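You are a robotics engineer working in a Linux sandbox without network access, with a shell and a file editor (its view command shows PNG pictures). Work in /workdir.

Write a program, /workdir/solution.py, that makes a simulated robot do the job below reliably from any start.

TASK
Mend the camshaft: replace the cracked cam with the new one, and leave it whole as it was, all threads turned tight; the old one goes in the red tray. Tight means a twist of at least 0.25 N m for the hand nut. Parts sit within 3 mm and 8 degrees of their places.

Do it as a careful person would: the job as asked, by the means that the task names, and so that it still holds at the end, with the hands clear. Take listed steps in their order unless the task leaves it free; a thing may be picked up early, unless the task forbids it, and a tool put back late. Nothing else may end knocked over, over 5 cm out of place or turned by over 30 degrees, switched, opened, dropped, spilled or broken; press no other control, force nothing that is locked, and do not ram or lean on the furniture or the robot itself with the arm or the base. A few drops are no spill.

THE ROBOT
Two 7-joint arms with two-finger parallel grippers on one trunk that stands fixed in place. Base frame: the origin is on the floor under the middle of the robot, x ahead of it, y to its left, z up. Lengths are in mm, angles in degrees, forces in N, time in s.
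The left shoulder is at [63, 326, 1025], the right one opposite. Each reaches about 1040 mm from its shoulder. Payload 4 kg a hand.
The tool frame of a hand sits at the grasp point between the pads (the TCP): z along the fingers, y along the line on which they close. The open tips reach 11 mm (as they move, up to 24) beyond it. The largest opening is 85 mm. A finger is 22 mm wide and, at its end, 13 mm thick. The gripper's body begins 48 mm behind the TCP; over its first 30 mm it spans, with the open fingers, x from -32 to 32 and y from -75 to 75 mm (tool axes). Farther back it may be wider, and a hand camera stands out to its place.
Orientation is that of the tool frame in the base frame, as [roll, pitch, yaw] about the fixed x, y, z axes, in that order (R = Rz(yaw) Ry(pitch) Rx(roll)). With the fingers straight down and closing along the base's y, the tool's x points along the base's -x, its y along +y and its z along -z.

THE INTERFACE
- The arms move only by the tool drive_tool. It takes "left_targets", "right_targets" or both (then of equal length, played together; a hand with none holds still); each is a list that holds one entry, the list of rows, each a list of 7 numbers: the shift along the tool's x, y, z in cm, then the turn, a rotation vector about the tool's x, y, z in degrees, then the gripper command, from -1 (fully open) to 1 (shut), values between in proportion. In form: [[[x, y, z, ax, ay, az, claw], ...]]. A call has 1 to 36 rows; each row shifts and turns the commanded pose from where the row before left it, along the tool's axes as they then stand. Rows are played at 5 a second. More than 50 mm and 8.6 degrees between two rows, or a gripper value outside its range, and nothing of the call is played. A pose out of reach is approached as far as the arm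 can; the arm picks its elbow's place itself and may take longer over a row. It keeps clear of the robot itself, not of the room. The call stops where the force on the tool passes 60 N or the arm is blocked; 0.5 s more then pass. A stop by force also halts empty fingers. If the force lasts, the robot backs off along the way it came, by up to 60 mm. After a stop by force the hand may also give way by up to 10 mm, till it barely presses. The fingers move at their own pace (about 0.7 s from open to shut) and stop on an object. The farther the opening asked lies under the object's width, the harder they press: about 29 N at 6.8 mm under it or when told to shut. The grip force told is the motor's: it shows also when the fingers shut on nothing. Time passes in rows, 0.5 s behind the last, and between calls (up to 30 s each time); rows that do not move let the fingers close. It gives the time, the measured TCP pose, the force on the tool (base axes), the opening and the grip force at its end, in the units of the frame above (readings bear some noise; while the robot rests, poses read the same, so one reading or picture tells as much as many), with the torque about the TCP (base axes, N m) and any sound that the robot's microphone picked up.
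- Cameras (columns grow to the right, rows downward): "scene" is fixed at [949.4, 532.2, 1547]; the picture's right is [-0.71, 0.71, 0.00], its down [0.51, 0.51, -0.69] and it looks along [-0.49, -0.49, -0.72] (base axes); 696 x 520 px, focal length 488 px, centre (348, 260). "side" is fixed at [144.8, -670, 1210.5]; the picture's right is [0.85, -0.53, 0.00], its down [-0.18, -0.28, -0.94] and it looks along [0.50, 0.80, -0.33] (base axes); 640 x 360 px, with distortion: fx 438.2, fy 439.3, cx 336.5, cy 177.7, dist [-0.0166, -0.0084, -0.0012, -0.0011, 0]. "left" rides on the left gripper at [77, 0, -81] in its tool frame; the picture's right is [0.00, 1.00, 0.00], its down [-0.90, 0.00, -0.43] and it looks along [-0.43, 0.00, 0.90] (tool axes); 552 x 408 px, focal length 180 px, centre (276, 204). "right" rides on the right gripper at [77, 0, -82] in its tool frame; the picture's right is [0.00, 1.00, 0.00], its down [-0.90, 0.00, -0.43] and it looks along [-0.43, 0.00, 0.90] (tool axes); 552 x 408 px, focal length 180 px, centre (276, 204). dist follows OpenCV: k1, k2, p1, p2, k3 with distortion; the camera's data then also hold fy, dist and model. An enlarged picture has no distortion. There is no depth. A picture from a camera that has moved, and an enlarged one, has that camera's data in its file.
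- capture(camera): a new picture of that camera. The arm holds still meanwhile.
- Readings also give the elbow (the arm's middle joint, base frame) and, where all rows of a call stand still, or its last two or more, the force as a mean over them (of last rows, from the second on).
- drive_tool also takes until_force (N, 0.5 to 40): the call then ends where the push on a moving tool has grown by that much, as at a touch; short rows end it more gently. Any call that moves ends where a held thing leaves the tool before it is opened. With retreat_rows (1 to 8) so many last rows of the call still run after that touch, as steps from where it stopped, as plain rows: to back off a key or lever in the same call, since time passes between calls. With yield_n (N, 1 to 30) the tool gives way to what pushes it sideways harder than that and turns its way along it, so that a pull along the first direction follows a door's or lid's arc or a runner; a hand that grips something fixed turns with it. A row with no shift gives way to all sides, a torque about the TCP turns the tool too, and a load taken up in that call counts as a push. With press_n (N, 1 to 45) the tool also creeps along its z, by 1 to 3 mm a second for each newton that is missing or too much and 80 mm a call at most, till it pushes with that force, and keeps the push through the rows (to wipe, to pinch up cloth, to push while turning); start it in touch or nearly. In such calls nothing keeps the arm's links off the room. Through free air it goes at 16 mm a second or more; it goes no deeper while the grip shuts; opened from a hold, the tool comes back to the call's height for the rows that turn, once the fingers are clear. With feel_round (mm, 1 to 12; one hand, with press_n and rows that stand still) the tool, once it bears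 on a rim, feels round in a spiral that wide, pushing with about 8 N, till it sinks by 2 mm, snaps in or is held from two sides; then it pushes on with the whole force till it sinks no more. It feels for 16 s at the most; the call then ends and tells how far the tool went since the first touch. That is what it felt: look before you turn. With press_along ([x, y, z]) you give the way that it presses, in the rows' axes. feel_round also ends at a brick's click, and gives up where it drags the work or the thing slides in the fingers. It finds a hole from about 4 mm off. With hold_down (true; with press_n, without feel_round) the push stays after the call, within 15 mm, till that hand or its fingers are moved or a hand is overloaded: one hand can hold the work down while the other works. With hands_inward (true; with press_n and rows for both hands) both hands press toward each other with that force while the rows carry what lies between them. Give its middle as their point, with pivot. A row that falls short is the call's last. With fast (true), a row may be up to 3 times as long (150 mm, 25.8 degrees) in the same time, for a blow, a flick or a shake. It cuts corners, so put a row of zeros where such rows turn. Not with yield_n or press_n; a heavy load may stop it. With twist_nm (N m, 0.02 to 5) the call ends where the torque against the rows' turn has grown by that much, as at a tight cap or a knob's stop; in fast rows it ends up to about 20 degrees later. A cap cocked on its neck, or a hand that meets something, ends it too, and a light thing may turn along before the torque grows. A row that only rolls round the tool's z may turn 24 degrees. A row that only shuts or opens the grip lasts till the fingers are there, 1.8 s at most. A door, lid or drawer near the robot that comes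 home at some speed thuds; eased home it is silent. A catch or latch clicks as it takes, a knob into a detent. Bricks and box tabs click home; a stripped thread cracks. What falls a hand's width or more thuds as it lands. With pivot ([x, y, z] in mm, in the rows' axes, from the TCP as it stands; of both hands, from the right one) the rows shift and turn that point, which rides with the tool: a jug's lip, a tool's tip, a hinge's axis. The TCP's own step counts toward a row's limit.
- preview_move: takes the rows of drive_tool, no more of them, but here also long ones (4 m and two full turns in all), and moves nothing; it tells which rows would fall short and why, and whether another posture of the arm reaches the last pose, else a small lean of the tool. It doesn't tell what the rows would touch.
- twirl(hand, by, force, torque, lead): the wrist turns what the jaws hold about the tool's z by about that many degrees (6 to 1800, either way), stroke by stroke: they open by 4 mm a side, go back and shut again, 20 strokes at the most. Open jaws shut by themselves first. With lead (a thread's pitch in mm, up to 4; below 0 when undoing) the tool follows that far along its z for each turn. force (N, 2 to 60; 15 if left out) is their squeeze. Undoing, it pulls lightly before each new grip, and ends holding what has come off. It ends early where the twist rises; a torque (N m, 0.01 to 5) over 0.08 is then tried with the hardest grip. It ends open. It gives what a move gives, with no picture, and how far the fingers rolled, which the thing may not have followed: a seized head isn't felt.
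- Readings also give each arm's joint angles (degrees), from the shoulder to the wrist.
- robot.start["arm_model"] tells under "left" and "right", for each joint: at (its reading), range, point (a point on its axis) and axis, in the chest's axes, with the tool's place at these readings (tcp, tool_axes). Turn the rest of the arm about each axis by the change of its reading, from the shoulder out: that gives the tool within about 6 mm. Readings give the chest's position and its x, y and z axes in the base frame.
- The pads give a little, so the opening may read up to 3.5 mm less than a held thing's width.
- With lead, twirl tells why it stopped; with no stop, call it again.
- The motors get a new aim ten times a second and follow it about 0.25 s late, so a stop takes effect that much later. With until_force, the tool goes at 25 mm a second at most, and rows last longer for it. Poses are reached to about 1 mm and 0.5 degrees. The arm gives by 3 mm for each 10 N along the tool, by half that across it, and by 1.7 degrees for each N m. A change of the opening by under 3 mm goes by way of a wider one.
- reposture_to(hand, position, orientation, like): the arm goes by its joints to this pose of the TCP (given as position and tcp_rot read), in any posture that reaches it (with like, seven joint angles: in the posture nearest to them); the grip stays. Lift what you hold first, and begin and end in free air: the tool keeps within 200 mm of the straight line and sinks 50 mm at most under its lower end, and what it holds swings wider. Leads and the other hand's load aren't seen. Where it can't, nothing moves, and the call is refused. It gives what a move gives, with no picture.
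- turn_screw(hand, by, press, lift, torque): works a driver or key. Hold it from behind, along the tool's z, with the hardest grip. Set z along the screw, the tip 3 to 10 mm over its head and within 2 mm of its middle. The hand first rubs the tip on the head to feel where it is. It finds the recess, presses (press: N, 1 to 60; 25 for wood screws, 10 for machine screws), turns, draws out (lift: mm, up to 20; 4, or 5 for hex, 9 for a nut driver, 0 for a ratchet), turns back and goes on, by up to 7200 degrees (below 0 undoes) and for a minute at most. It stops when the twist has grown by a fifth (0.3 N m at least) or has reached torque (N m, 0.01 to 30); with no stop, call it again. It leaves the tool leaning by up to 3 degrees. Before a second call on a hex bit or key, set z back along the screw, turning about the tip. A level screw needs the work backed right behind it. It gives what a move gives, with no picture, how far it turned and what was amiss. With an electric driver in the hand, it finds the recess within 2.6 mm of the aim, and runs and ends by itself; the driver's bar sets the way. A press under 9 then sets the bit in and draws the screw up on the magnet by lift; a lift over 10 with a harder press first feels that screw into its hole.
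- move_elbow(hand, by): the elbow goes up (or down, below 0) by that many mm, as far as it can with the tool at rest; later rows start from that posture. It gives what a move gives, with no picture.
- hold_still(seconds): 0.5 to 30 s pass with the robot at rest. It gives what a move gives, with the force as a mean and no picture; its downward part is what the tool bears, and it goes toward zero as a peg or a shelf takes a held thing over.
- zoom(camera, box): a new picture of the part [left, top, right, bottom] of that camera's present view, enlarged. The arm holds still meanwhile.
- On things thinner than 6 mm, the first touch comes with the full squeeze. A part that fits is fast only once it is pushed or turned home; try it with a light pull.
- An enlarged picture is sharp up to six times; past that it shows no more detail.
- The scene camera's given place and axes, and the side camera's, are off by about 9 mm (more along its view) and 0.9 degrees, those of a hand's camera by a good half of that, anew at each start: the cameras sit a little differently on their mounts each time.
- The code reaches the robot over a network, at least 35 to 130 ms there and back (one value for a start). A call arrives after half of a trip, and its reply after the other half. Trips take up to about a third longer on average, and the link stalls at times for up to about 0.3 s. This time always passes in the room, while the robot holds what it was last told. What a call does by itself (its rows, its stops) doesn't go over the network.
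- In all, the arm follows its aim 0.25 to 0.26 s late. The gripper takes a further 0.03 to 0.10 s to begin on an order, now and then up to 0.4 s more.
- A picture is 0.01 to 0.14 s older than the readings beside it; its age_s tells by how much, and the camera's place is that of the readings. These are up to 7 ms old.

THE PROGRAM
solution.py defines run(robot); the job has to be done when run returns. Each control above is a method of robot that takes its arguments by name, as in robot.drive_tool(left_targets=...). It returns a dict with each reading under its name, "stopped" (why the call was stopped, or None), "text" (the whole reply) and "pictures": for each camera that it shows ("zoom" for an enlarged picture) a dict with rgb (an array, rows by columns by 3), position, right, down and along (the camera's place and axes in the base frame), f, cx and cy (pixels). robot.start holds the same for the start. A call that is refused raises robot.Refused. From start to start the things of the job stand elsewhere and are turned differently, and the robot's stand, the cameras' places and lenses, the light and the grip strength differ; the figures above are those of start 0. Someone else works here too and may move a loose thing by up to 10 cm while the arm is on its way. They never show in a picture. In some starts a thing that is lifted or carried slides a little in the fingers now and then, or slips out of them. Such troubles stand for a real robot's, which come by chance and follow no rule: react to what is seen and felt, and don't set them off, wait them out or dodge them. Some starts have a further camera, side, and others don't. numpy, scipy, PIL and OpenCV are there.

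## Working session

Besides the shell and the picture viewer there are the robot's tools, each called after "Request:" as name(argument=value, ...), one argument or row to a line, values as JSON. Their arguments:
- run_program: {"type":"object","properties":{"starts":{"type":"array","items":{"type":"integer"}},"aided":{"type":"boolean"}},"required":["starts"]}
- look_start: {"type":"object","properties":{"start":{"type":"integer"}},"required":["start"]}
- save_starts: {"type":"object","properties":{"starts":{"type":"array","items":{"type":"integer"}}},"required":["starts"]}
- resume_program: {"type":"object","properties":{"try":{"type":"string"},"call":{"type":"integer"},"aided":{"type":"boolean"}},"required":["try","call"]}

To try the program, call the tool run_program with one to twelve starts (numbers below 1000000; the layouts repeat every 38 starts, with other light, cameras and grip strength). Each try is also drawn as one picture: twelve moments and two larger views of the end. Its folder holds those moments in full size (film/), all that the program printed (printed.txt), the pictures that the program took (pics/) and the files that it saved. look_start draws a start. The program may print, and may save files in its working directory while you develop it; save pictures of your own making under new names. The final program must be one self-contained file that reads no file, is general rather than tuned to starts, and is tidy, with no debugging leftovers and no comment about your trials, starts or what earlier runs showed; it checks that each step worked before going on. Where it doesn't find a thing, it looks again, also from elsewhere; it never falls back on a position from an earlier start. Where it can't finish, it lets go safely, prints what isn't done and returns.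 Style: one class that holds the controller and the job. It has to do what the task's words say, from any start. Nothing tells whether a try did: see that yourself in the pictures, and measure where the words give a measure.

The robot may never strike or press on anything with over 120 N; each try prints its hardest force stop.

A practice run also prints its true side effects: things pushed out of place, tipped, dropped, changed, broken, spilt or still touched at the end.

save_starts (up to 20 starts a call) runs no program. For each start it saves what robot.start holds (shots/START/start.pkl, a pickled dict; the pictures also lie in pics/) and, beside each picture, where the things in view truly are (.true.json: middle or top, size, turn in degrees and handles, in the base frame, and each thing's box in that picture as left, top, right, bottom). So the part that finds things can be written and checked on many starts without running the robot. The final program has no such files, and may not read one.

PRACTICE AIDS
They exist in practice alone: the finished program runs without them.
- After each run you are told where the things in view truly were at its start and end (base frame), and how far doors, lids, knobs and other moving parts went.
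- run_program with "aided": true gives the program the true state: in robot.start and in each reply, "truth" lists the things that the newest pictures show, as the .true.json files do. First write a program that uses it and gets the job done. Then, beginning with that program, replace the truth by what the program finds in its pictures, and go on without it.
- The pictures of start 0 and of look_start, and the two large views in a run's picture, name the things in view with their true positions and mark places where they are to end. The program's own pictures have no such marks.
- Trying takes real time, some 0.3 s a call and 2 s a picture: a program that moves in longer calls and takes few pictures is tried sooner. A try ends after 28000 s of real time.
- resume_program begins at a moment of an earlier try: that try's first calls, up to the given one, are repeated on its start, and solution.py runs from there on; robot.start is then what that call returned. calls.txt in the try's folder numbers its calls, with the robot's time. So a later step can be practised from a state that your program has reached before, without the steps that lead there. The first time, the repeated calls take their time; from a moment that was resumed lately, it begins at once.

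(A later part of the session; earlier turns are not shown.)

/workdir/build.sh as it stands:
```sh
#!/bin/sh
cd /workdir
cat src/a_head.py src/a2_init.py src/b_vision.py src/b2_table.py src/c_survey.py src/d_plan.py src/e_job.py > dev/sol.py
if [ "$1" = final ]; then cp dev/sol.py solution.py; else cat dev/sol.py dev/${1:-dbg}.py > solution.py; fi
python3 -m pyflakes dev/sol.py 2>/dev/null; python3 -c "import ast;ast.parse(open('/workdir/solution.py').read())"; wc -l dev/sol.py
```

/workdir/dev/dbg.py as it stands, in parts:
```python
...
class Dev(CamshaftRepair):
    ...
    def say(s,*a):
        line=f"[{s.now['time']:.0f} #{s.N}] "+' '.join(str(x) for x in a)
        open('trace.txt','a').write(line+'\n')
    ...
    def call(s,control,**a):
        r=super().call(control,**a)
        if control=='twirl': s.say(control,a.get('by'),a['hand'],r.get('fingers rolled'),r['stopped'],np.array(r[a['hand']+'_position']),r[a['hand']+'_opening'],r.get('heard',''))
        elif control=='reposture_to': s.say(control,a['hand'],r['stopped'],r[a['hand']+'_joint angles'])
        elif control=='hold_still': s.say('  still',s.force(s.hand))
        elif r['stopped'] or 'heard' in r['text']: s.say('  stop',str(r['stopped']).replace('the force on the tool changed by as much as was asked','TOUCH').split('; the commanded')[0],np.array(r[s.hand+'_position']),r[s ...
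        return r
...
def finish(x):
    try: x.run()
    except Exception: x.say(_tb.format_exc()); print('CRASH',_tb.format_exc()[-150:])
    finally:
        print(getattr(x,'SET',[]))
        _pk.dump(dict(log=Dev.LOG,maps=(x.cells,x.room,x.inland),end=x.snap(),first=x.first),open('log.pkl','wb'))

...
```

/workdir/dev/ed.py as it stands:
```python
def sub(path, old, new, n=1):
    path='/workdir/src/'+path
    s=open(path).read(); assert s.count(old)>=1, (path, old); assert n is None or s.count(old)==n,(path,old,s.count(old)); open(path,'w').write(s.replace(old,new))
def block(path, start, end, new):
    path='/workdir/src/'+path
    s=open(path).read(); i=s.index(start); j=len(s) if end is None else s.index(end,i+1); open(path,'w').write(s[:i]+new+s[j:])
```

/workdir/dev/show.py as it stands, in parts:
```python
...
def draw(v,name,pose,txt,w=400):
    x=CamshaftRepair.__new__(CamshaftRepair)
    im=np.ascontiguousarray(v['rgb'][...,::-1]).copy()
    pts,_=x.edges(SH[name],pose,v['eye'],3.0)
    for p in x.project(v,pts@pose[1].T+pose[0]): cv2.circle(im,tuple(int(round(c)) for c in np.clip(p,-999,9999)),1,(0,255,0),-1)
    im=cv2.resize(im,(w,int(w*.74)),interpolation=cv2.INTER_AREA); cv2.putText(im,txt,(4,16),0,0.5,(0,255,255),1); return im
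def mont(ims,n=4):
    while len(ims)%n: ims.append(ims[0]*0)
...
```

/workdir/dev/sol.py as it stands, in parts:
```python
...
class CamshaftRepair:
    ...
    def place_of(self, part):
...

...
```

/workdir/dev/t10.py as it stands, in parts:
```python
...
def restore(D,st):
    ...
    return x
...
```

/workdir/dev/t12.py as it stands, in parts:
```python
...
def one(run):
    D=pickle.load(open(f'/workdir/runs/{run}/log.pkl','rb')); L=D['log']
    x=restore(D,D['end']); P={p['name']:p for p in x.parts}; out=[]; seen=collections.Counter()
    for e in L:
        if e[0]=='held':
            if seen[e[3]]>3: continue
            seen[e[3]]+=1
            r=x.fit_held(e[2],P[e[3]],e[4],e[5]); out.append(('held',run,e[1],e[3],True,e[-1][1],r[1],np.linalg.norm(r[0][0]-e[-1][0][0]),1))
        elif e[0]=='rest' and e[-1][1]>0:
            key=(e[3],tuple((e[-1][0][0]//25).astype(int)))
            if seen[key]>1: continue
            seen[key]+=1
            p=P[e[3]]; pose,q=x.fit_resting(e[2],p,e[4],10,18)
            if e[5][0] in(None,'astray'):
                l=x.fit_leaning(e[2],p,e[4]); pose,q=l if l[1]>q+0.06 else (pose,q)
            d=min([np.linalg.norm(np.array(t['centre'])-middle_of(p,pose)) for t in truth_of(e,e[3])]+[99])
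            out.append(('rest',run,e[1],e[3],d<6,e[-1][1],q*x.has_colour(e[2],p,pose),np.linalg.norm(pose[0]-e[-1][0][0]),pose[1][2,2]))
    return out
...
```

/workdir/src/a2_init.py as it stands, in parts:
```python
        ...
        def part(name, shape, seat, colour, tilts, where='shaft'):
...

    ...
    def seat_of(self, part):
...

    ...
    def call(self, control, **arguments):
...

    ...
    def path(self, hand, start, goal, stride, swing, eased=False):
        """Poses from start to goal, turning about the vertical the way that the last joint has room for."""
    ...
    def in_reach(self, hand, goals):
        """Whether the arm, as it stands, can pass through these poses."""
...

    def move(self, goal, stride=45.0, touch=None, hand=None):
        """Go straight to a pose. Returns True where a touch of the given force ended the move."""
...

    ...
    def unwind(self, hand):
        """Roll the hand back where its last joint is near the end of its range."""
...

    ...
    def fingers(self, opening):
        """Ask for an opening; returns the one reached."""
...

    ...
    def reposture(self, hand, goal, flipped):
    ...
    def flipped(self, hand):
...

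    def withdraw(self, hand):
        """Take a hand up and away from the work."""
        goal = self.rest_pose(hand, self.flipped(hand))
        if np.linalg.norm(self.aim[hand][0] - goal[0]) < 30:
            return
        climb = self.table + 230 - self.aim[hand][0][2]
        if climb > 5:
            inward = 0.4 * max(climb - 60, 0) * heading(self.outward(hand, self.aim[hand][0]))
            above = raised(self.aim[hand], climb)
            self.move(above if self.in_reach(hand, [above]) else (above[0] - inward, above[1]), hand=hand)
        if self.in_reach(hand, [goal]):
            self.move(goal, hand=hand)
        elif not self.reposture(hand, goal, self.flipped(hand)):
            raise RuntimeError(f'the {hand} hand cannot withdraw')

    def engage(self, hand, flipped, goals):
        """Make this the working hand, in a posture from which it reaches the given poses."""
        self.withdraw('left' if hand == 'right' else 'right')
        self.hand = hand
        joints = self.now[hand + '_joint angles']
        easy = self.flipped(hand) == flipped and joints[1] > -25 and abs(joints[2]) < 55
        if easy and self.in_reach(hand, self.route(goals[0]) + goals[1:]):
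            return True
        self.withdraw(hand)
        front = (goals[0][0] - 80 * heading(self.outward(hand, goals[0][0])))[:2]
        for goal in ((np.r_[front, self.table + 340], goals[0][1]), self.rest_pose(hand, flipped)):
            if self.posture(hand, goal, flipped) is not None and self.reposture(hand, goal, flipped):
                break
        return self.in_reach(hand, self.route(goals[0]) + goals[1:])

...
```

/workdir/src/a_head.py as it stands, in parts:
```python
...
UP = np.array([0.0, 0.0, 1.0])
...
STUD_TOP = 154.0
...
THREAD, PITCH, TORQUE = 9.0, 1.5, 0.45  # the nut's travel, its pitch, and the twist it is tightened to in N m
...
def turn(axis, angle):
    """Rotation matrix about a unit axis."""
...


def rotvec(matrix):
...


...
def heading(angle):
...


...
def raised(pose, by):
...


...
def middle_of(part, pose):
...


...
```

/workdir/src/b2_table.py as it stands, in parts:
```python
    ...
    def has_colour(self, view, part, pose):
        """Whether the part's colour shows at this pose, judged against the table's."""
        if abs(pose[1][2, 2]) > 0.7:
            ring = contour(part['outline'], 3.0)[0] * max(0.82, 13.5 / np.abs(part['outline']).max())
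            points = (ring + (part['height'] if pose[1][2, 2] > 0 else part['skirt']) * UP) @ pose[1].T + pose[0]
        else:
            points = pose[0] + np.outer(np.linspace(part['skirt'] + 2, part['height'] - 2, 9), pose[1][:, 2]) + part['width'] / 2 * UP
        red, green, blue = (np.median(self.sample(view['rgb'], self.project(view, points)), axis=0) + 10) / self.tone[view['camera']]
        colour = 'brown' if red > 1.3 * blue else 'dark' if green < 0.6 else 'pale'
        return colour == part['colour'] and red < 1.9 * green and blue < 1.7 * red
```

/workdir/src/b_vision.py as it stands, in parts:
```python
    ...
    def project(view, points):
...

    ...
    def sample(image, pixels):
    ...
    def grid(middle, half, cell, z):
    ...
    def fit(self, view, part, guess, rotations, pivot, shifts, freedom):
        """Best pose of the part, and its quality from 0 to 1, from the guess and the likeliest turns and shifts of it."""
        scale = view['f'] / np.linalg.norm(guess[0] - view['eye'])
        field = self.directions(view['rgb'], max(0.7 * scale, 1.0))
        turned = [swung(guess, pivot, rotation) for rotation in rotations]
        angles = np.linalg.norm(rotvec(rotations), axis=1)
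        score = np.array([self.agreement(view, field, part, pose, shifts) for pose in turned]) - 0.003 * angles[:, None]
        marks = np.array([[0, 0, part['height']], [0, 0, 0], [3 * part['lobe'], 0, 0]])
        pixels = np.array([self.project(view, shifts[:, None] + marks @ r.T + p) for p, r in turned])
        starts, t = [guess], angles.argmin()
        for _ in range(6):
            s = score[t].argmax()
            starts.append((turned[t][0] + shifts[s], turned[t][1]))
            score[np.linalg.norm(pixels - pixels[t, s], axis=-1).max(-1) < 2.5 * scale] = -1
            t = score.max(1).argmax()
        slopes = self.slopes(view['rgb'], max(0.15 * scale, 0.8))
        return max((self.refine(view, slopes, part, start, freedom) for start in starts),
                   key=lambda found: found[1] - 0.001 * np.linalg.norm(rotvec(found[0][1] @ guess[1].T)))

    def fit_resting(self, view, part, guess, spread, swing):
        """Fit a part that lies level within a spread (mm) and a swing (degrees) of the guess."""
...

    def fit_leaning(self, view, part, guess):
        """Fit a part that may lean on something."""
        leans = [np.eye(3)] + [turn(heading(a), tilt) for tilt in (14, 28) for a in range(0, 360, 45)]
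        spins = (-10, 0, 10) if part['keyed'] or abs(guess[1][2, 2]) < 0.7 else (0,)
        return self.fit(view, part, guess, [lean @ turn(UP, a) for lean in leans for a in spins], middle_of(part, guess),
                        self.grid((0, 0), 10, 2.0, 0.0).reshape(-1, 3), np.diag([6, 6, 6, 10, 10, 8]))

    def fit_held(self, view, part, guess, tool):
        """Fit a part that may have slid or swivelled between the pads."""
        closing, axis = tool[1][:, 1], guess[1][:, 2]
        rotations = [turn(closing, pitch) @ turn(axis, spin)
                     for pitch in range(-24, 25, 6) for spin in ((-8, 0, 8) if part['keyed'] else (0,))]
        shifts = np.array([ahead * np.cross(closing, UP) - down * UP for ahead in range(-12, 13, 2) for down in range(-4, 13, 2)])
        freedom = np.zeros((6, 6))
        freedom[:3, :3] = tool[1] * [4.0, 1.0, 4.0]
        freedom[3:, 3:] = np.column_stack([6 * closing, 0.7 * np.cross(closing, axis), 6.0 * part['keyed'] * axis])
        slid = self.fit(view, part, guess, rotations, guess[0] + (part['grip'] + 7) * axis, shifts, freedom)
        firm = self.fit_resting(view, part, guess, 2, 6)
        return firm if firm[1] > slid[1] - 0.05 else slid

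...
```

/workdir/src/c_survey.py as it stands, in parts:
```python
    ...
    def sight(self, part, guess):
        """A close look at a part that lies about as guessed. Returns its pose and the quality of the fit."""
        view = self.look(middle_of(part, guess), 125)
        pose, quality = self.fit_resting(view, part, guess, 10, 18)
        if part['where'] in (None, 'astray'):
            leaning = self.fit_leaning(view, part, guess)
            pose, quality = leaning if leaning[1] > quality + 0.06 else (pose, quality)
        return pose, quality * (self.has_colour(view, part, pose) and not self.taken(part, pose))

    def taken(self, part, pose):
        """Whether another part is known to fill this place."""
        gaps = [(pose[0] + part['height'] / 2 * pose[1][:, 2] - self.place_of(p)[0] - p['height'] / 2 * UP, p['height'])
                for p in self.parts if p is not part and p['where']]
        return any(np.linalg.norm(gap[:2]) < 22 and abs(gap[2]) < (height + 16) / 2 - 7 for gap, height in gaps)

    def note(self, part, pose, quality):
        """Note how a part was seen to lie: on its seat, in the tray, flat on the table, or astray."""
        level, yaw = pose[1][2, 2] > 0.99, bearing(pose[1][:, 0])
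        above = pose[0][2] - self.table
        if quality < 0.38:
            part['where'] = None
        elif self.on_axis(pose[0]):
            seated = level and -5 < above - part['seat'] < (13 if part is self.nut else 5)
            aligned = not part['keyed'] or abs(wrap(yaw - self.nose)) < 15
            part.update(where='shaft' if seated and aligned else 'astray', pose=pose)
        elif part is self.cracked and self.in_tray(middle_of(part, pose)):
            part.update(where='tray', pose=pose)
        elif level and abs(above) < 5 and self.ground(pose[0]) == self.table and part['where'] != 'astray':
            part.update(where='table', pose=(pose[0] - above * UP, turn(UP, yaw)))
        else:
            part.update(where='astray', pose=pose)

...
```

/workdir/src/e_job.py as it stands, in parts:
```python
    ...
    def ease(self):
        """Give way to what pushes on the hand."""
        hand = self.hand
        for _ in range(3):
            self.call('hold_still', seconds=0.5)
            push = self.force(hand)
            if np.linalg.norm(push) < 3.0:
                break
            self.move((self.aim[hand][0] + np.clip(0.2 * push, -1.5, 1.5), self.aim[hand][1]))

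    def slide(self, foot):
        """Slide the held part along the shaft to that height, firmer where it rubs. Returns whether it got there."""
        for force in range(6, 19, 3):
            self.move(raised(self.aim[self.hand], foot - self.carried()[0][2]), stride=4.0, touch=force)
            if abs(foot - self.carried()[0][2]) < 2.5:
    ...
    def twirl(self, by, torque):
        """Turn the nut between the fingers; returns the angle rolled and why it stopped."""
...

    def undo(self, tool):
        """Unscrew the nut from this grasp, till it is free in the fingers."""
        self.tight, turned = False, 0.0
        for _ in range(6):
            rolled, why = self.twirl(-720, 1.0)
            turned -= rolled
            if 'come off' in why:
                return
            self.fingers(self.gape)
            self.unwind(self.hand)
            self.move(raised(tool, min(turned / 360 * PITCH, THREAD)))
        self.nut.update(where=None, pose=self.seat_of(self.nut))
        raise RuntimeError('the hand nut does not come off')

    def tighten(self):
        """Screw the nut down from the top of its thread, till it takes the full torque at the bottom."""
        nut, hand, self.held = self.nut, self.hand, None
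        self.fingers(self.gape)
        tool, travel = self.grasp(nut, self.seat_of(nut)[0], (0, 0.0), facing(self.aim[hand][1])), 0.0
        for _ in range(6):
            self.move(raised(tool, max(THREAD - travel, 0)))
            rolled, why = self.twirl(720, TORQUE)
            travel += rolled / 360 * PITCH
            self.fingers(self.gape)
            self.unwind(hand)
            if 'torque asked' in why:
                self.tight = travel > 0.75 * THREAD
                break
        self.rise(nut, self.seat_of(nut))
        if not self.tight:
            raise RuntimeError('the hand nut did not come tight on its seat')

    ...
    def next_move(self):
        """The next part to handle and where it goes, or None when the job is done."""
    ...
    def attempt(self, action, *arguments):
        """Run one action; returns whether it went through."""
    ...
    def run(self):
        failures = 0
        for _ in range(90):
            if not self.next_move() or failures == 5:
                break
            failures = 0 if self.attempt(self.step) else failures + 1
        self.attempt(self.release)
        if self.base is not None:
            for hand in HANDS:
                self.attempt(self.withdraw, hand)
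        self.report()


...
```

View /workdir/dev/m.png

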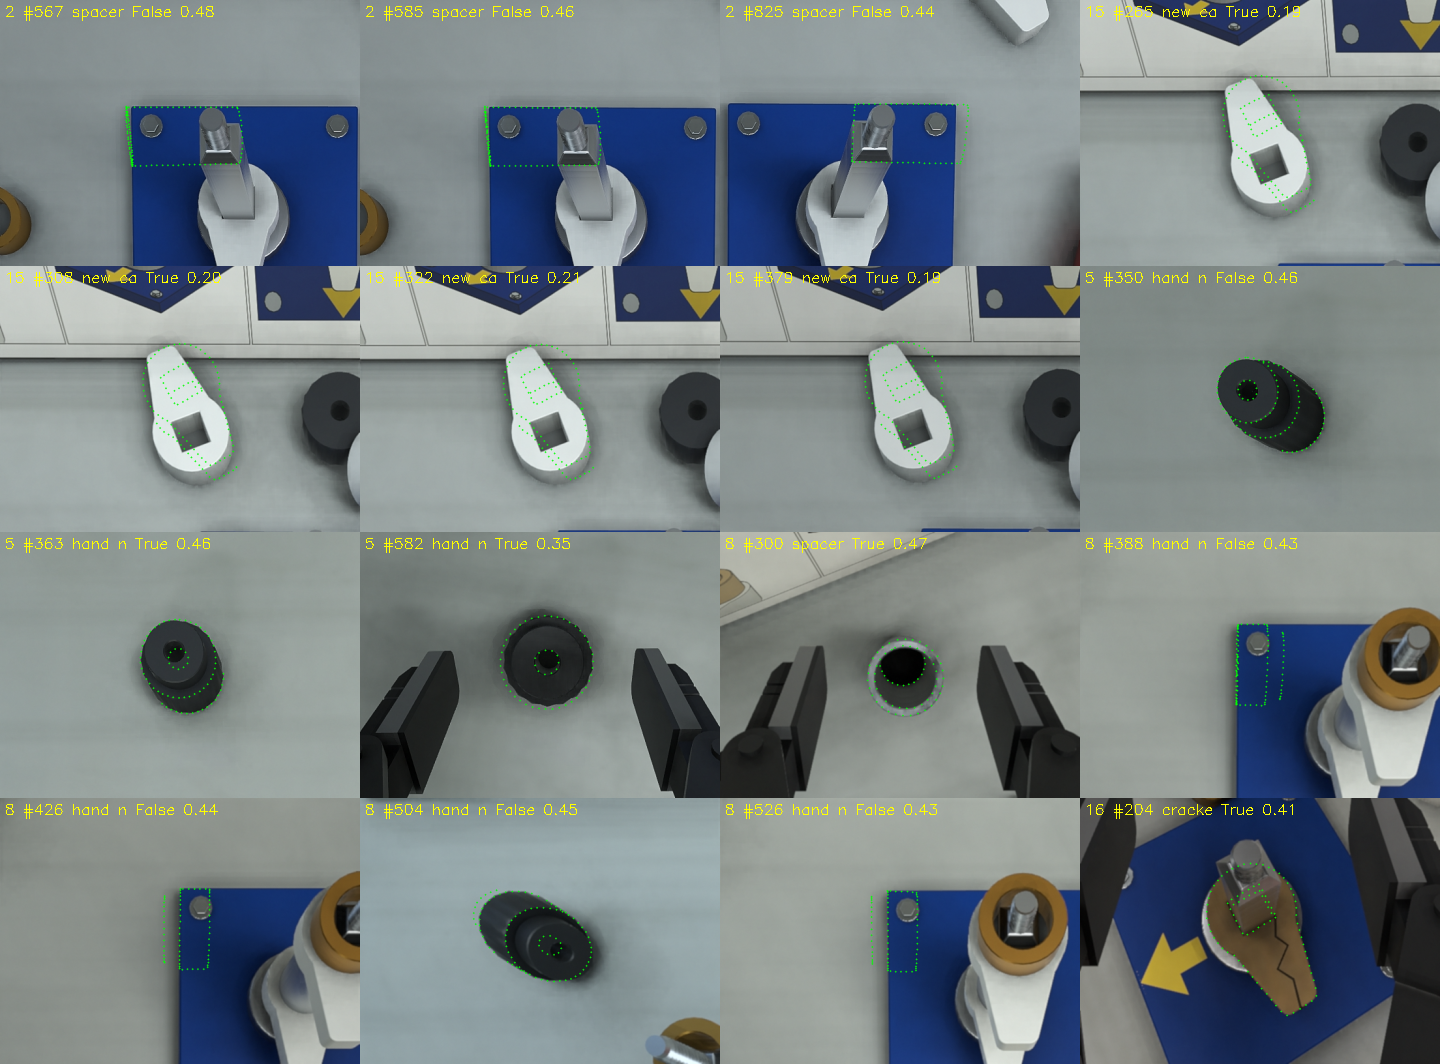

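```bash
cd /workdir && python3 - <<'E'
import sys; sys.path.insert(0,'dev')
from ed import *
sub('b_vision.py','''        angles = np.linalg.norm(rotvec(rotations), axis=1)
''','''        angles = np.minimum(np.linalg.norm(rotvec(rotations), axis=1), 30)
''')
sub('b_vision.py','''key=lambda found: found[1] - 0.001 * np.linalg.norm(rotvec(found[0][1] @ guess[1].T)))''','''key=lambda found: found[1] - 0.001 * min(np.linalg.norm(rotvec(found[0][1] @ guess[1].T)), 30))''')
block('b_vision.py','    def fit_leaning','    def fit_held','''    def fit_leaning(self, view, part, guess, swing):
        """Fit a part that may lean on something."""
        leans = [np.eye(3)] + [turn(heading(a), tilt) for tilt in (14, 28, 42) for a in range(0, 360, 45)]
        spins = np.arange(-swing, swing + 1, 12.0) if part['keyed'] or abs(guess[1][2, 2]) < 0.7 else [0.0]
        return self.fit(view, part, guess, [lean @ turn(UP, a) for lean in leans for a in spins], middle_of(part, guess),
                        self.grid((0, 0), 10, 2.0, 0.0).reshape(-1, 3), np.diag([6, 6, 6, 10, 10, 8]))

''')
sub('c_survey.py','''        pose, quality = self.fit_resting(view, part, guess, 10, 18)
        if part['where'] in (None, 'astray'):
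            leaning = self.fit_leaning(view, part, guess)
''','''        pose, quality = self.fit_resting(view, part, guess, 10, 18 if part['where'] else 180)
        if part['where'] in (None, 'astray'):
            leaning = self.fit_leaning(view, part, guess, 12 if part['where'] else 180)
''')
block('b2_table.py','        red, green, blue = (np.median',None,'''        samples = (self.sample(view['rgb'], self.project(view, points)) + 10.0) / self.tone[view['camera']]
        red, green, blue = np.median(samples, axis=0)
        colour = 'brown' if red > 1.3 * blue else 'dark' if green < 0.6 else 'pale'
        return colour == part['colour'] and red < 1.9 * green and np.mean(samples[:, 2] > 1.7 * samples[:, 0]) < 0.2
''')
block('e_job.py','    def undo','    def tighten','''    def undo(self, tool):
        """Unscrew the nut from this grasp, till it is free in the fingers. A loose nut is first set well into its thread."""
        torque, turned = 1.0 if self.tight else 1.5 * TORQUE, 0.0
        if not self.tight:
            self.twirl(360, TORQUE / 2)
            self.fingers(self.gape)
            self.unwind(self.hand)
            self.move(tool)
        self.tight = False
        for _ in range(6):
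            rolled, why = self.twirl(-720, torque)
            turned -= rolled
            if 'come off' in why:
                return
            self.fingers(self.gape)
            self.unwind(self.hand)
            self.move(raised(tool, min(turned / 360 * PITCH, THREAD)))
        self.nut.update(where=None, pose=self.seat_of(self.nut))
        raise RuntimeError('the hand nut does not come off')

''')
block('a2_init.py','        if self.in_reach(hand, [goal]):\n            self.move(goal, hand=hand)','    def engage','''        for _ in range(3):
            if self.in_reach(hand, [goal]):
                return self.move(goal, hand=hand)
            if self.reposture(hand, goal, self.flipped(hand)):
                return None
            halfway = ((self.aim[hand][0] + goal[0]) / 2, self.aim[hand][1])
            if self.in_reach(hand, [halfway]):
                self.move(halfway, hand=hand)
        raise RuntimeError(f'the {hand} hand cannot withdraw')

''')
s=open('dev/dbg.py').read()
s=s.replace("        print(getattr(x,'SET',[]))","        import collections; print(dict(collections.Counter(getattr(x,'SET',[]))))")
s=s.replace("        r=super().call(control,**a)\n","        try: r=super().call(control,**a)\n        except s.robot.Refused as e:\n            s.say('REFUSED',control,e); raise\n")
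open('dev/dbg.py','w').write(s)
s=open('dev/t12.py').read()
s=s.replace("x.fit_resting(e[2],p,e[4],10,18)","x.fit_resting(e[2],p,e[4],10,18 if e[5][0] else 180)").replace("x.fit_leaning(e[2],p,e[4])","x.fit_leaning(e[2],p,e[4],12 if e[5][0] else 180)").replace("if seen[e[3]]>3: continue","continue")
open('dev/t12.py','w').write(s)
E
./build.sh; time python3 dev/t12.py
```

```text
1365 dev/sol.py
rest bearing bush True 21 old [0.56, 0.59, 0.63, 0.71, 0.73] new [0.56, 0.59, 0.63, 0.71, 0.73] moved 0.0
rest cracked cam True 18 old [0.43, 0.6, 0.7, 0.78, 0.81] new [0.41, 0.59, 0.71, 0.77, 0.8] moved 0.0
rest cracked cam False 2 old [0.21, 0.22, 0.23, 0.25, 0.25] new [0.0, 0.0, 0.0, 0.0, 0.0] moved 32.0
rest hand nut True 26 old [0.36, 0.45, 0.65, 0.71, 0.74] new [0.35, 0.48, 0.63, 0.69, 0.73] moved 0.7
rest hand nut False 46 old [0.19, 0.26, 0.41, 0.52, 0.58] new [0.0, 0.0, 0.24, 0.36, 0.49] moved 17.0
rest new cam True 31 old [0.18, 0.2, 0.69, 0.77, 0.82] new [0.57, 0.64, 0.68, 0.77, 0.81] moved 27.0
rest new cam False 13 old [0.16, 0.18, 0.21, 0.32, 0.34] new [0.0, 0.0, 0.25, 0.6, 0.66] moved 27.0
rest spacer tube True 26 old [0.47, 0.49, 0.53, 0.63, 0.67] new [0.47, 0.48, 0.53, 0.62, 0.65] moved 0.0
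rest spacer tube False 79 old [0.18, 0.21, 0.38, 0.51, 0.61] new [0.0, 0.0, 0.21, 0.35, 0.51] moved 17.2
rest upper cam True 20 old [0.62, 0.68, 0.74, 0.82, 0.83] new [0.6, 0.68, 0.74, 0.82, 0.82] moved 0.0
rest upper cam False 14 old [0.21, 0.22, 0.24, 0.27, 0.28] new [0.0, 0.0, 0.23, 0.31, 0.34] moved 22.8
real	6m32.690s
user	10m56.773s
sys	0m6.844s
```

```bash
cd /workdir && cat > dev/t13.py <<'E'
import sys,pickle; sys.path.insert(0,'/workdir/dev')
from show import *
from t10 import restore
R=pickle.load(open('dev/t12.pkl','rb'))
S=[r for r in R if r[0]=='rest' and (not r[4] and r[6]>0.42)]
ims=[]
for r in S[:12]:
    D=pickle.load(open(f'runs/{r[1]}/log.pkl','rb')); x=restore(D,D['end']); p=[q for q in x.parts if q['name']==r[3]][0]
    e=[e for e in D['log'] if e[0]=='rest' and e[1]==r[2]][0]
    pose,q=x.fit_resting(e[2],p,e[4],10,18 if e[5][0] else 180)
    if e[5][0] in(None,'astray'):
        l=x.fit_leaning(e[2],p,e[4],12 if e[5][0] else 180); pose,q=l if l[1]>q+0.06 else (pose,q)
    ims.append(draw(e[2],e[3],pose,f"{r[1][9:]} #{r[2]} {r[3][:6]} {r[4]} {q:.2f}",360))
    print(r[1],r[2],middle_of(p,pose).round(),pose[1][:,2].round(2),[(t['centre'],t.get('tilt')) for t in e[5][1] or [] if t['name'].split()[-1]==r[3].split()[-1]])
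print(len(S)); mont(ims)
E
python3 dev/t13.py
```

```text
012_start2 210 [ 545. -106.  802.] [-0.9 -0.  -0.4] [([678.0, 60.0, 755.0], 90)]
012_start2 612 [ 544. -105.  803.] [-0.9 -0.  -0.4] [([603.0, 356.0, 15.0], 90)]
012_start15 290 [641. -45. 752.] [-0.4 -0.5  0.7] [([638.0, -46.0, 758.0], 135), ([661.0, 72.0, 748.0], 180), ([553.0, -156.0, 752.0], 0)]
012_start15 345 [641. -45. 753.] [-0.4 -0.5  0.7] [([638.0, -46.0, 758.0], 135), ([661.0, 72.0, 748.0], 180), ([553.0, -156.0, 752.0], 0)]
012_start5 350 [788. 425. 748.] [-0. -0. -1.] [([790.0, 417.0, 752.0], 180)]
012_start5 351 [780. 411. 762.] [-0.4 -0.6  0.7] [([790.0, 417.0, 752.0], 180)]
012_start8 295 [594.  -7. 804.] [-0.9 -0.  -0.4] [([738.0, 76.0, 770.0], 180)]
7
```

View /workdir/dev/m.png

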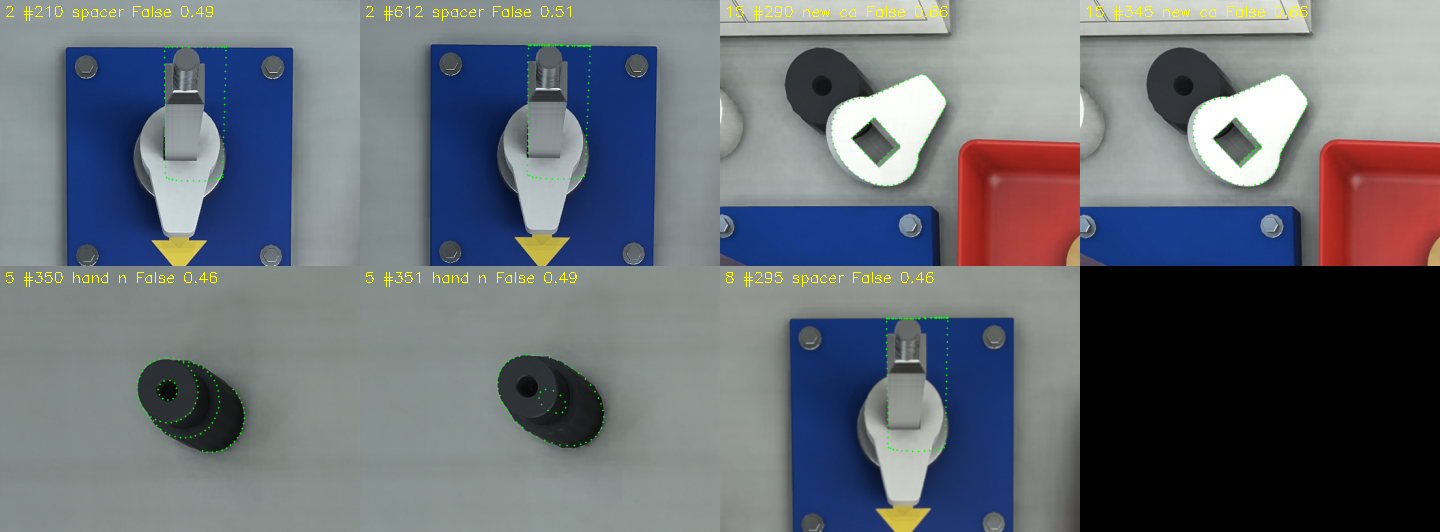

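```bash
cd /workdir && python3 - <<'E'
import sys; sys.path.insert(0,'dev')
from ed import *
block('c_survey.py','    def taken','    def note','''    def taken(self, part, pose):
        """Whether the shaft or another part is known to fill this place."""
        middle = pose[0] + part['height'] / 2 * pose[1][:, 2]
        gaps = [(middle - self.place_of(p)[0] - p['height'] / 2 * UP, p['height']) for p in self.parts if p is not part and p['where']]
        if abs(pose[1][2, 2]) < 0.7:
            gaps.append((middle - self.base - STUD_TOP / 2 * UP, STUD_TOP))
        return any(np.linalg.norm(gap[:2]) < 22 and abs(gap[2]) < height / 2 + 1 for gap, height in gaps)

''')
sub('e_job.py','''        failures = 0
        for _ in range(90):
            if not self.next_move() or failures == 5:
                break
            failures = 0 if self.attempt(self.step) else failures + 1
''','''        setbacks = []
        while self.next_move() and len(setbacks) < 90 and sum(setbacks) < 16 and sum(setbacks[-5:]) < 5:
            setbacks.append(not self.attempt(self.step))
''')
E
./build.sh
```

```text
1365 dev/sol.py
```

Request:
run_program(
  starts=[17,18,19,21,22,23,24,25,26,27,28,29],
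)

```text
start 17: the program ran to its end; ended at 574 s after 187 calls; force stops 0; side effects: none; picture: runs/013_start17/film.png
truly, at the start (base frame, mm): cam middle [660.0, 194.0, 748.0], turned 25.0 degrees; spacer tube middle [585.0, -50.0, 816.0], turned -90.0 degrees; cam middle [573.0, -50.0, 854.0], turned -90.0 degrees; bearing bush middle [585.0, -50.0, 870.0], turned -90.0 degrees; hand nut middle [585.0, -50.0, 890.0], turned -90.0 degrees; cracked cam middle [573.0, -50.0, 778.0], turned -90.0 degrees; worn tray top [537.0, -341.0, 744.0], turned -94.0 degrees; red tray middle [537.0, -341.0, 757.0], turned -94.0 degrees
truly, at the end (base frame, mm): cam middle [660.0, 194.0, 748.0], turned 25.0 degrees; spacer tube middle [501.0, -182.0, 770.0], turned -107.0 degrees; cam middle [516.0, 183.0, 748.0], turned -50.0 degrees; bearing bush middle [634.0, -194.0, 748.0], turned -90.0 degrees; hand nut middle [561.0, 93.0, 752.0], turned 92.0 degrees; cracked cam middle [573.0, -50.0, 778.0], turned -89.0 degrees; worn tray top [537.0, -341.0, 744.0], turned -94.0 degrees; red tray middle [537.0, -341.0, 757.0], turned -94.0 degrees
Not done: the cracked cam is not in the tray.
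Not done: the new cam is not on the shaft.
Not done: the spacer tube is not on the shaft.
Not done: the upper cam is not on the shaft.
Not done: the bearing bush is not on the shaft.
Not done: the hand nut is not on the shaft.
Not done: the hand nut is not tight.
{'the cracked cam sticks on the shaft': 5}

start 18: the program ran to its end; ended at 1634 s after 557 calls; force stops 0; side effects: shaft spacer on the floor; picture: runs/013_start18/film.png
truly, at the start (base frame, mm): cam middle [539.0, 145.0, 748.0], turned 81.0 degrees; spacer tube middle [585.0, -50.0, 816.0], turned -90.0 degrees; cam middle [573.0, -50.0, 854.0], turned -90.0 degrees; bearing bush middle [585.0, -50.0, 870.0], turned -90.0 degrees; hand nut middle [585.0, -50.0, 890.0], turned -90.0 degrees; cracked cam middle [573.0, -50.0, 778.0], turned -90.0 degrees; worn tray top [678.0, -255.0, 744.0], turned -113.0 degrees; red tray middle [678.0, -255.0, 757.0], turned -113.0 degrees
truly, at the end (base frame, mm): cam middle [573.0, -50.0, 778.0], turned -89.0 degrees; spacer tube middle [156.0, 333.0, 15.0], turned -14.0 degrees; cam middle [730.0, -113.0, 748.0], turned -70.0 degrees; bearing bush middle [634.0, 94.0, 748.0], turned -78.0 degrees; hand nut middle [561.0, -194.0, 752.0], turned 79.0 degrees; cracked cam middle [665.0, -256.0, 752.0], turned -80.0 degrees; worn tray top [678.0, -255.0, 744.0], turned -113.0 degrees
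Not done: the spacer tube is not on the shaft.
Not done: the upper cam is not on the shaft.
Not done: the bearing bush is not on the shaft.
Not done: the hand nut is not on the shaft.
Not done: the hand nut is not tight.
{'the cracked cam sticks on the shaft': 3, 'the cracked cam slipped out of the finge': 1, 'the new cam slipped out of the fingers': 1, 'the spacer tube slipped out of the finge': 1, 'the spacer tube is nowhere to be seen': 4}

start 19: the program ran to its end; ended at 1006 s after 275 calls; force stops 0; side effects: none; picture: runs/013_start19/film.png
truly, at the start (base frame, mm): cam middle [586.0, 269.0, 748.0], turned -158.0 degrees; spacer tube middle [635.0, 0.0, 816.0], turned -90.0 degrees; cam middle [623.0, 0.0, 854.0], turned -90.0 degrees; bearing bush middle [635.0, 0.0, 870.0], turned -90.0 degrees; hand nut middle [635.0, 0.0, 890.0], turned -90.0 degrees; cracked cam middle [623.0, 0.0, 778.0], turned -90.0 degrees; worn tray top [650.0, -269.0, 744.0], turned -94.0 degrees; red tray middle [650.0, -269.0, 757.0], turned -94.0 degrees
truly, at the end (base frame, mm): cam middle [623.0, 0.0, 778.0], turned -90.0 degrees; spacer tube middle [635.0, 0.0, 816.0], turned -90.0 degrees; cam middle [622.0, 0.0, 854.0], turned -90.0 degrees; bearing bush middle [635.0, 1.0, 870.0], turned -89.0 degrees; hand nut middle [635.0, 0.0, 890.0], turned 37.0 degrees; cracked cam middle [640.0, -271.0, 752.0], turned -80.0 degrees; worn tray top [650.0, -269.0, 744.0], turned -94.0 degrees
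Done: the new cam is in, the hand nut is tight and the cracked cam lies in the tray.
{}

start 21: the program ran to its end; ended at 497 s after 124 calls; force stops 0; side effects: none; picture: runs/013_start21/film.png
truly, at the start (base frame, mm): cam middle [605.0, 94.0, 748.0], turned -155.0 degrees; spacer tube middle [585.0, -100.0, 816.0], turned -90.0 degrees; cam middle [573.0, -100.0, 854.0], turned -90.0 degrees; bearing bush middle [585.0, -100.0, 870.0], turned -90.0 degrees; hand nut middle [585.0, -100.0, 890.0], turned -90.0 degrees; cracked cam middle [573.0, -100.0, 778.0], turned -90.0 degrees; worn tray top [713.0, -358.0, 744.0], turned -117.0 degrees
truly, at the end (base frame, mm): cam middle [605.0, 94.0, 748.0], turned -155.0 degrees; spacer tube middle [729.0, -147.0, 770.0], turned -81.0 degrees; cam middle [694.0, 38.0, 748.0], turned -60.0 degrees; bearing bush middle [728.0, -51.0, 748.0], turned -88.0 degrees; hand nut middle [549.0, -244.0, 752.0], turned 92.0 degrees; cracked cam middle [573.0, -100.0, 778.0], turned -90.0 degrees; worn tray top [713.0, -358.0, 744.0], turned -117.0 degrees
Not done: the cracked cam is not in the tray.
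Not done: the new cam is not on the shaft.
Not done: the spacer tube is not on the shaft.
Not done: the upper cam is not on the shaft.
Not done: the bearing bush is not on the shaft.
Not done: the hand nut is not on the shaft.
Not done: the hand nut is not tight.
{'neither hand can take the cracked cam to': 5}

start 22: the program ran to its end; ended at 620 s after 198 calls; force stops 0; side effects: none; picture: runs/013_start22/film.png
truly, at the start (base frame, mm): cam middle [601.0, 163.0, 748.0], turned -126.0 degrees; spacer tube middle [585.0, 0.0, 816.0], turned -90.0 degrees; cam middle [573.0, 0.0, 854.0], turned -90.0 degrees; bearing bush middle [585.0, 0.0, 870.0], turned -90.0 degrees; hand nut middle [585.0, 0.0, 890.0], turned -90.0 degrees; cracked cam middle [573.0, 0.0, 778.0], turned -90.0 degrees; worn tray top [542.0, -328.0, 744.0], turned -70.0 degrees; red tray middle [542.0, -328.0, 757.0], turned -70.0 degrees
truly, at the end (base frame, mm): cam middle [601.0, 163.0, 748.0], turned -126.0 degrees; spacer tube middle [731.0, -60.0, 770.0], turned -90.0 degrees; cam middle [507.0, -148.0, 748.0], turned -150.0 degrees; bearing bush middle [669.0, -134.0, 748.0], turned -99.0 degrees; hand nut middle [549.0, 254.0, 752.0], turned 99.0 degrees; cracked cam middle [573.0, 0.0, 778.0], turned -90.0 degrees; worn tray top [542.0, -328.0, 744.0], turned -70.0 degrees; red tray middle [542.0, -328.0, 757.0], turned -70.0 degrees
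Not done: the cracked cam is not in the tray.
Not done: the new cam is not on the shaft.
Not done: the spacer tube is not on the shaft.
Not done: the upper cam is not on the shaft.
Not done: the bearing bush is not on the shaft.
Not done: the hand nut is not on the shaft.
Not done: the hand nut is not tight.
{'the cracked cam sticks on the shaft': 5}

start 23: the program ran to its end; ended at 591 s after 186 calls; force stops 0; side effects: none; picture: runs/013_start23/film.png
truly, at the start (base frame, mm): cam middle [604.0, 125.0, 748.0], turned 139.0 degrees; spacer tube middle [635.0, 0.0, 816.0], turned -90.0 degrees; cam middle [623.0, 0.0, 854.0], turned -90.0 degrees; bearing bush middle [635.0, 0.0, 870.0], turned -90.0 degrees; hand nut middle [635.0, 0.0, 890.0], turned -90.0 degrees; cracked cam middle [623.0, 0.0, 778.0], turned -90.0 degrees; worn tray top [737.0, -194.0, 744.0], turned -101.0 degrees
truly, at the end (base frame, mm): cam middle [604.0, 125.0, 748.0], turned 139.0 degrees; spacer tube middle [600.0, -145.0, 770.0], turned -106.0 degrees; cam middle [720.0, 147.0, 748.0], turned -100.0 degrees; bearing bush middle [780.0, 36.0, 748.0], turned -80.0 degrees; hand nut middle [658.0, 216.0, 752.0], turned 94.0 degrees; cracked cam middle [623.0, 0.0, 778.0], turned -91.0 degrees; worn tray top [737.0, -194.0, 744.0], turned -101.0 degrees
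Not done: the cracked cam is not in the tray.
Not done: the new cam is not on the shaft.
Not done: the spacer tube is not on the shaft.
Not done: the upper cam is not on the shaft.
Not done: the bearing bush is not on the shaft.
Not done: the hand nut is not on the shaft.
Not done: the hand nut is not tight.
{'the cracked cam sticks on the shaft': 5}

start 24: the program ran to its end; ended at 1049 s after 307 calls; force stops 0; side effects: none; picture: runs/013_start24/film.png
truly, at the start (base frame, mm): cam middle [566.0, 189.0, 748.0], turned 79.0 degrees; spacer tube middle [585.0, -50.0, 816.0], turned -90.0 degrees; cam middle [573.0, -50.0, 854.0], turned -90.0 degrees; bearing bush middle [585.0, -50.0, 870.0], turned -90.0 degrees; hand nut middle [585.0, -50.0, 890.0], turned -90.0 degrees; cracked cam middle [573.0, -50.0, 778.0], turned -90.0 degrees; worn tray top [528.0, -246.0, 744.0], turned -81.0 degrees; red tray middle [528.0, -246.0, 757.0], turned -81.0 degrees
truly, at the end (base frame, mm): cam middle [573.0, -50.0, 778.0], turned -90.0 degrees; spacer tube middle [585.0, -49.0, 816.0], turned -89.0 degrees; cam middle [573.0, -49.0, 854.0], turned -91.0 degrees; bearing bush middle [586.0, -49.0, 870.0], turned -104.0 degrees; hand nut middle [585.0, -50.0, 890.0], turned 68.0 degrees; cracked cam middle [518.0, -249.0, 752.0], turned -70.0 degrees; worn tray top [528.0, -246.0, 744.0], turned -81.0 degrees
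Done: the new cam is in, the hand nut is tight and the cracked cam lies in the tray.
{'the bearing bush slipped out of the fing': 1}

start 25: the program ran to its end; ended at 954 s after 278 calls; force stops 0; side effects: none; picture: runs/013_start25/film.png
truly, at the start (base frame, mm): cam middle [537.0, 249.0, 748.0], turned -62.0 degrees; spacer tube middle [585.0, 100.0, 816.0], turned -90.0 degrees; cam middle [573.0, 100.0, 854.0], turned -90.0 degrees; bearing bush middle [585.0, 100.0, 870.0], turned -90.0 degrees; hand nut middle [585.0, 100.0, 890.0], turned -90.0 degrees; cracked cam middle [573.0, 100.0, 778.0], turned -90.0 degrees; worn tray top [616.0, -172.0, 744.0], turned -63.0 degrees; red tray middle [616.0, -172.0, 757.0], turned -63.0 degrees
truly, at the end (base frame, mm): cam middle [573.0, 101.0, 778.0], turned -90.0 degrees; spacer tube middle [585.0, 101.0, 816.0], turned -87.0 degrees; cam middle [573.0, 100.0, 854.0], turned -90.0 degrees; bearing bush middle [585.0, 100.0, 870.0], turned -91.0 degrees; hand nut middle [585.0, 100.0, 890.0], turned 62.0 degrees; cracked cam middle [606.0, -168.0, 752.0], turned -110.0 degrees; worn tray top [616.0, -172.0, 744.0], turned -63.0 degrees
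Done: the new cam is in, the hand nut is tight and the cracked cam lies in the tray.
{}

start 26: the program ran to its end; ended at 508 s after 130 calls; force stops 0; side effects: none; picture: runs/013_start26/film.png
truly, at the start (base frame, mm): cam middle [612.0, 193.0, 748.0], turned -127.0 degrees; spacer tube middle [585.0, 50.0, 816.0], turned -90.0 degrees; cam middle [573.0, 50.0, 854.0], turned -90.0 degrees; bearing bush middle [585.0, 50.0, 870.0], turned -90.0 degrees; hand nut middle [585.0, 50.0, 890.0], turned -90.0 degrees; cracked cam middle [573.0, 50.0, 778.0], turned -90.0 degrees; worn tray top [652.0, -162.0, 744.0], turned -58.0 degrees; red tray middle [652.0, -162.0, 757.0], turned -58.0 degrees
truly, at the end (base frame, mm): cam middle [612.0, 193.0, 748.0], turned -127.0 degrees; spacer tube middle [502.0, -82.0, 770.0], turned -131.0 degrees; cam middle [575.0, 382.0, 748.0], turned -70.0 degrees; bearing bush middle [513.0, 193.0, 748.0], turned -100.0 degrees; hand nut middle [561.0, 279.0, 752.0], turned 109.0 degrees; cracked cam middle [573.0, 50.0, 778.0], turned -90.0 degrees; worn tray top [652.0, -162.0, 744.0], turned -58.0 degrees
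Not done: the cracked cam is not in the tray.
Not done: the new cam is not on the shaft.
Not done: the spacer tube is not on the shaft.
Not done: the upper cam is not on the shaft.
Not done: the bearing bush is not on the shaft.
Not done: the hand nut is not on the shaft.
Not done: the hand nut is not tight.
{'neither hand can take the cracked cam to': 5}

start 27: the program ran to its end; ended at 1033 s after 290 calls; force stops 0; side effects: none; picture: runs/013_start27/film.png
truly, at the start (base frame, mm): cam middle [705.0, 177.0, 748.0], turned -169.0 degrees; spacer tube middle [635.0, 50.0, 816.0], turned -90.0 degrees; cam middle [623.0, 50.0, 854.0], turned -90.0 degrees; bearing bush middle [635.0, 50.0, 870.0], turned -90.0 degrees; hand nut middle [635.0, 50.0, 890.0], turned -90.0 degrees; cracked cam middle [623.0, 50.0, 778.0], turned -90.0 degrees; worn tray top [610.0, -207.0, 744.0], turned -91.0 degrees
truly, at the end (base frame, mm): cam middle [623.0, 50.0, 778.0], turned -90.0 degrees; spacer tube middle [635.0, 50.0, 816.0], turned -90.0 degrees; cam middle [622.0, 50.0, 854.0], turned -90.0 degrees; bearing bush middle [635.0, 50.0, 870.0], turned -77.0 degrees; hand nut middle [635.0, 50.0, 890.0], turned -124.0 degrees; cracked cam middle [600.0, -201.0, 752.0], turned -130.0 degrees; worn tray top [610.0, -207.0, 744.0], turned -91.0 degrees
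Done: the new cam is in, the hand nut is tight and the cracked cam lies in the tray.
{'the hand nut slipped out of the fingers': 1, 'the bearing bush slipped out of the fing': 1}

start 28: the program ran to its end; ended at 609 s after 195 calls; force stops 0; side effects: none; picture: runs/013_start28/film.png
truly, at the start (base frame, mm): cam middle [461.0, 161.0, 748.0], turned 45.0 degrees; spacer tube middle [485.0, 0.0, 816.0], turned -90.0 degrees; cam middle [473.0, 0.0, 854.0], turned -90.0 degrees; bearing bush middle [485.0, 0.0, 870.0], turned -90.0 degrees; hand nut middle [485.0, 0.0, 890.0], turned -90.0 degrees; cracked cam middle [473.0, 0.0, 778.0], turned -90.0 degrees; worn tray top [505.0, -256.0, 744.0], turned -78.0 degrees; red tray middle [505.0, -256.0, 757.0], turned -78.0 degrees
truly, at the end (base frame, mm): cam middle [461.0, 161.0, 748.0], turned 45.0 degrees; spacer tube middle [533.0, 216.0, 770.0], turned -100.0 degrees; cam middle [620.0, -125.0, 748.0], turned -130.0 degrees; bearing bush middle [631.0, -24.0, 748.0], turned -79.0 degrees; hand nut middle [571.0, 125.0, 752.0], turned 133.0 degrees; cracked cam middle [473.0, 0.0, 778.0], turned -90.0 degrees; worn tray top [505.0, -256.0, 744.0], turned -78.0 degrees; red tray middle [505.0, -256.0, 757.0], turned -78.0 degrees
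Not done: the cracked cam is not in the tray.
Not done: the new cam is not on the shaft.
Not done: the spacer tube is not on the shaft.
Not done: the upper cam is not on the shaft.
Not done: the bearing bush is not on the shaft.
Not done: the hand nut is not on the shaft.
Not done: the hand nut is not tight.
{'the hand nut slipped out of the fingers': 1, 'the cracked cam sticks on the shaft': 5}

start 29: the program ran to its end; ended at 1032 s after 317 calls; force stops 0; side effects: none; picture: runs/013_start29/film.png
truly, at the start (base frame, mm): cam middle [483.0, 258.0, 748.0], turned 131.0 degrees; spacer tube middle [535.0, 100.0, 816.0], turned -90.0 degrees; cam middle [523.0, 100.0, 854.0], turned -90.0 degrees; bearing bush middle [535.0, 100.0, 870.0], turned -90.0 degrees; hand nut middle [535.0, 100.0, 890.0], turned -90.0 degrees; cracked cam middle [523.0, 100.0, 778.0], turned -90.0 degrees; worn tray top [552.0, -227.0, 744.0], turned -110.0 degrees
truly, at the end (base frame, mm): cam middle [522.0, 101.0, 778.0], turned -90.0 degrees; spacer tube middle [535.0, 101.0, 816.0], turned -87.0 degrees; cam middle [523.0, 101.0, 854.0], turned -90.0 degrees; bearing bush middle [535.0, 101.0, 870.0], turned -89.0 degrees; hand nut middle [535.0, 100.0, 890.0], turned 78.0 degrees; cracked cam middle [543.0, -231.0, 752.0], turned -80.0 degrees; worn tray top [552.0, -227.0, 744.0], turned -110.0 degrees; red tray middle [552.0, -227.0, 757.0], turned -110.0 degrees
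Done: the new cam is in, the hand nut is tight and the cracked cam lies in the tray.
{}
```

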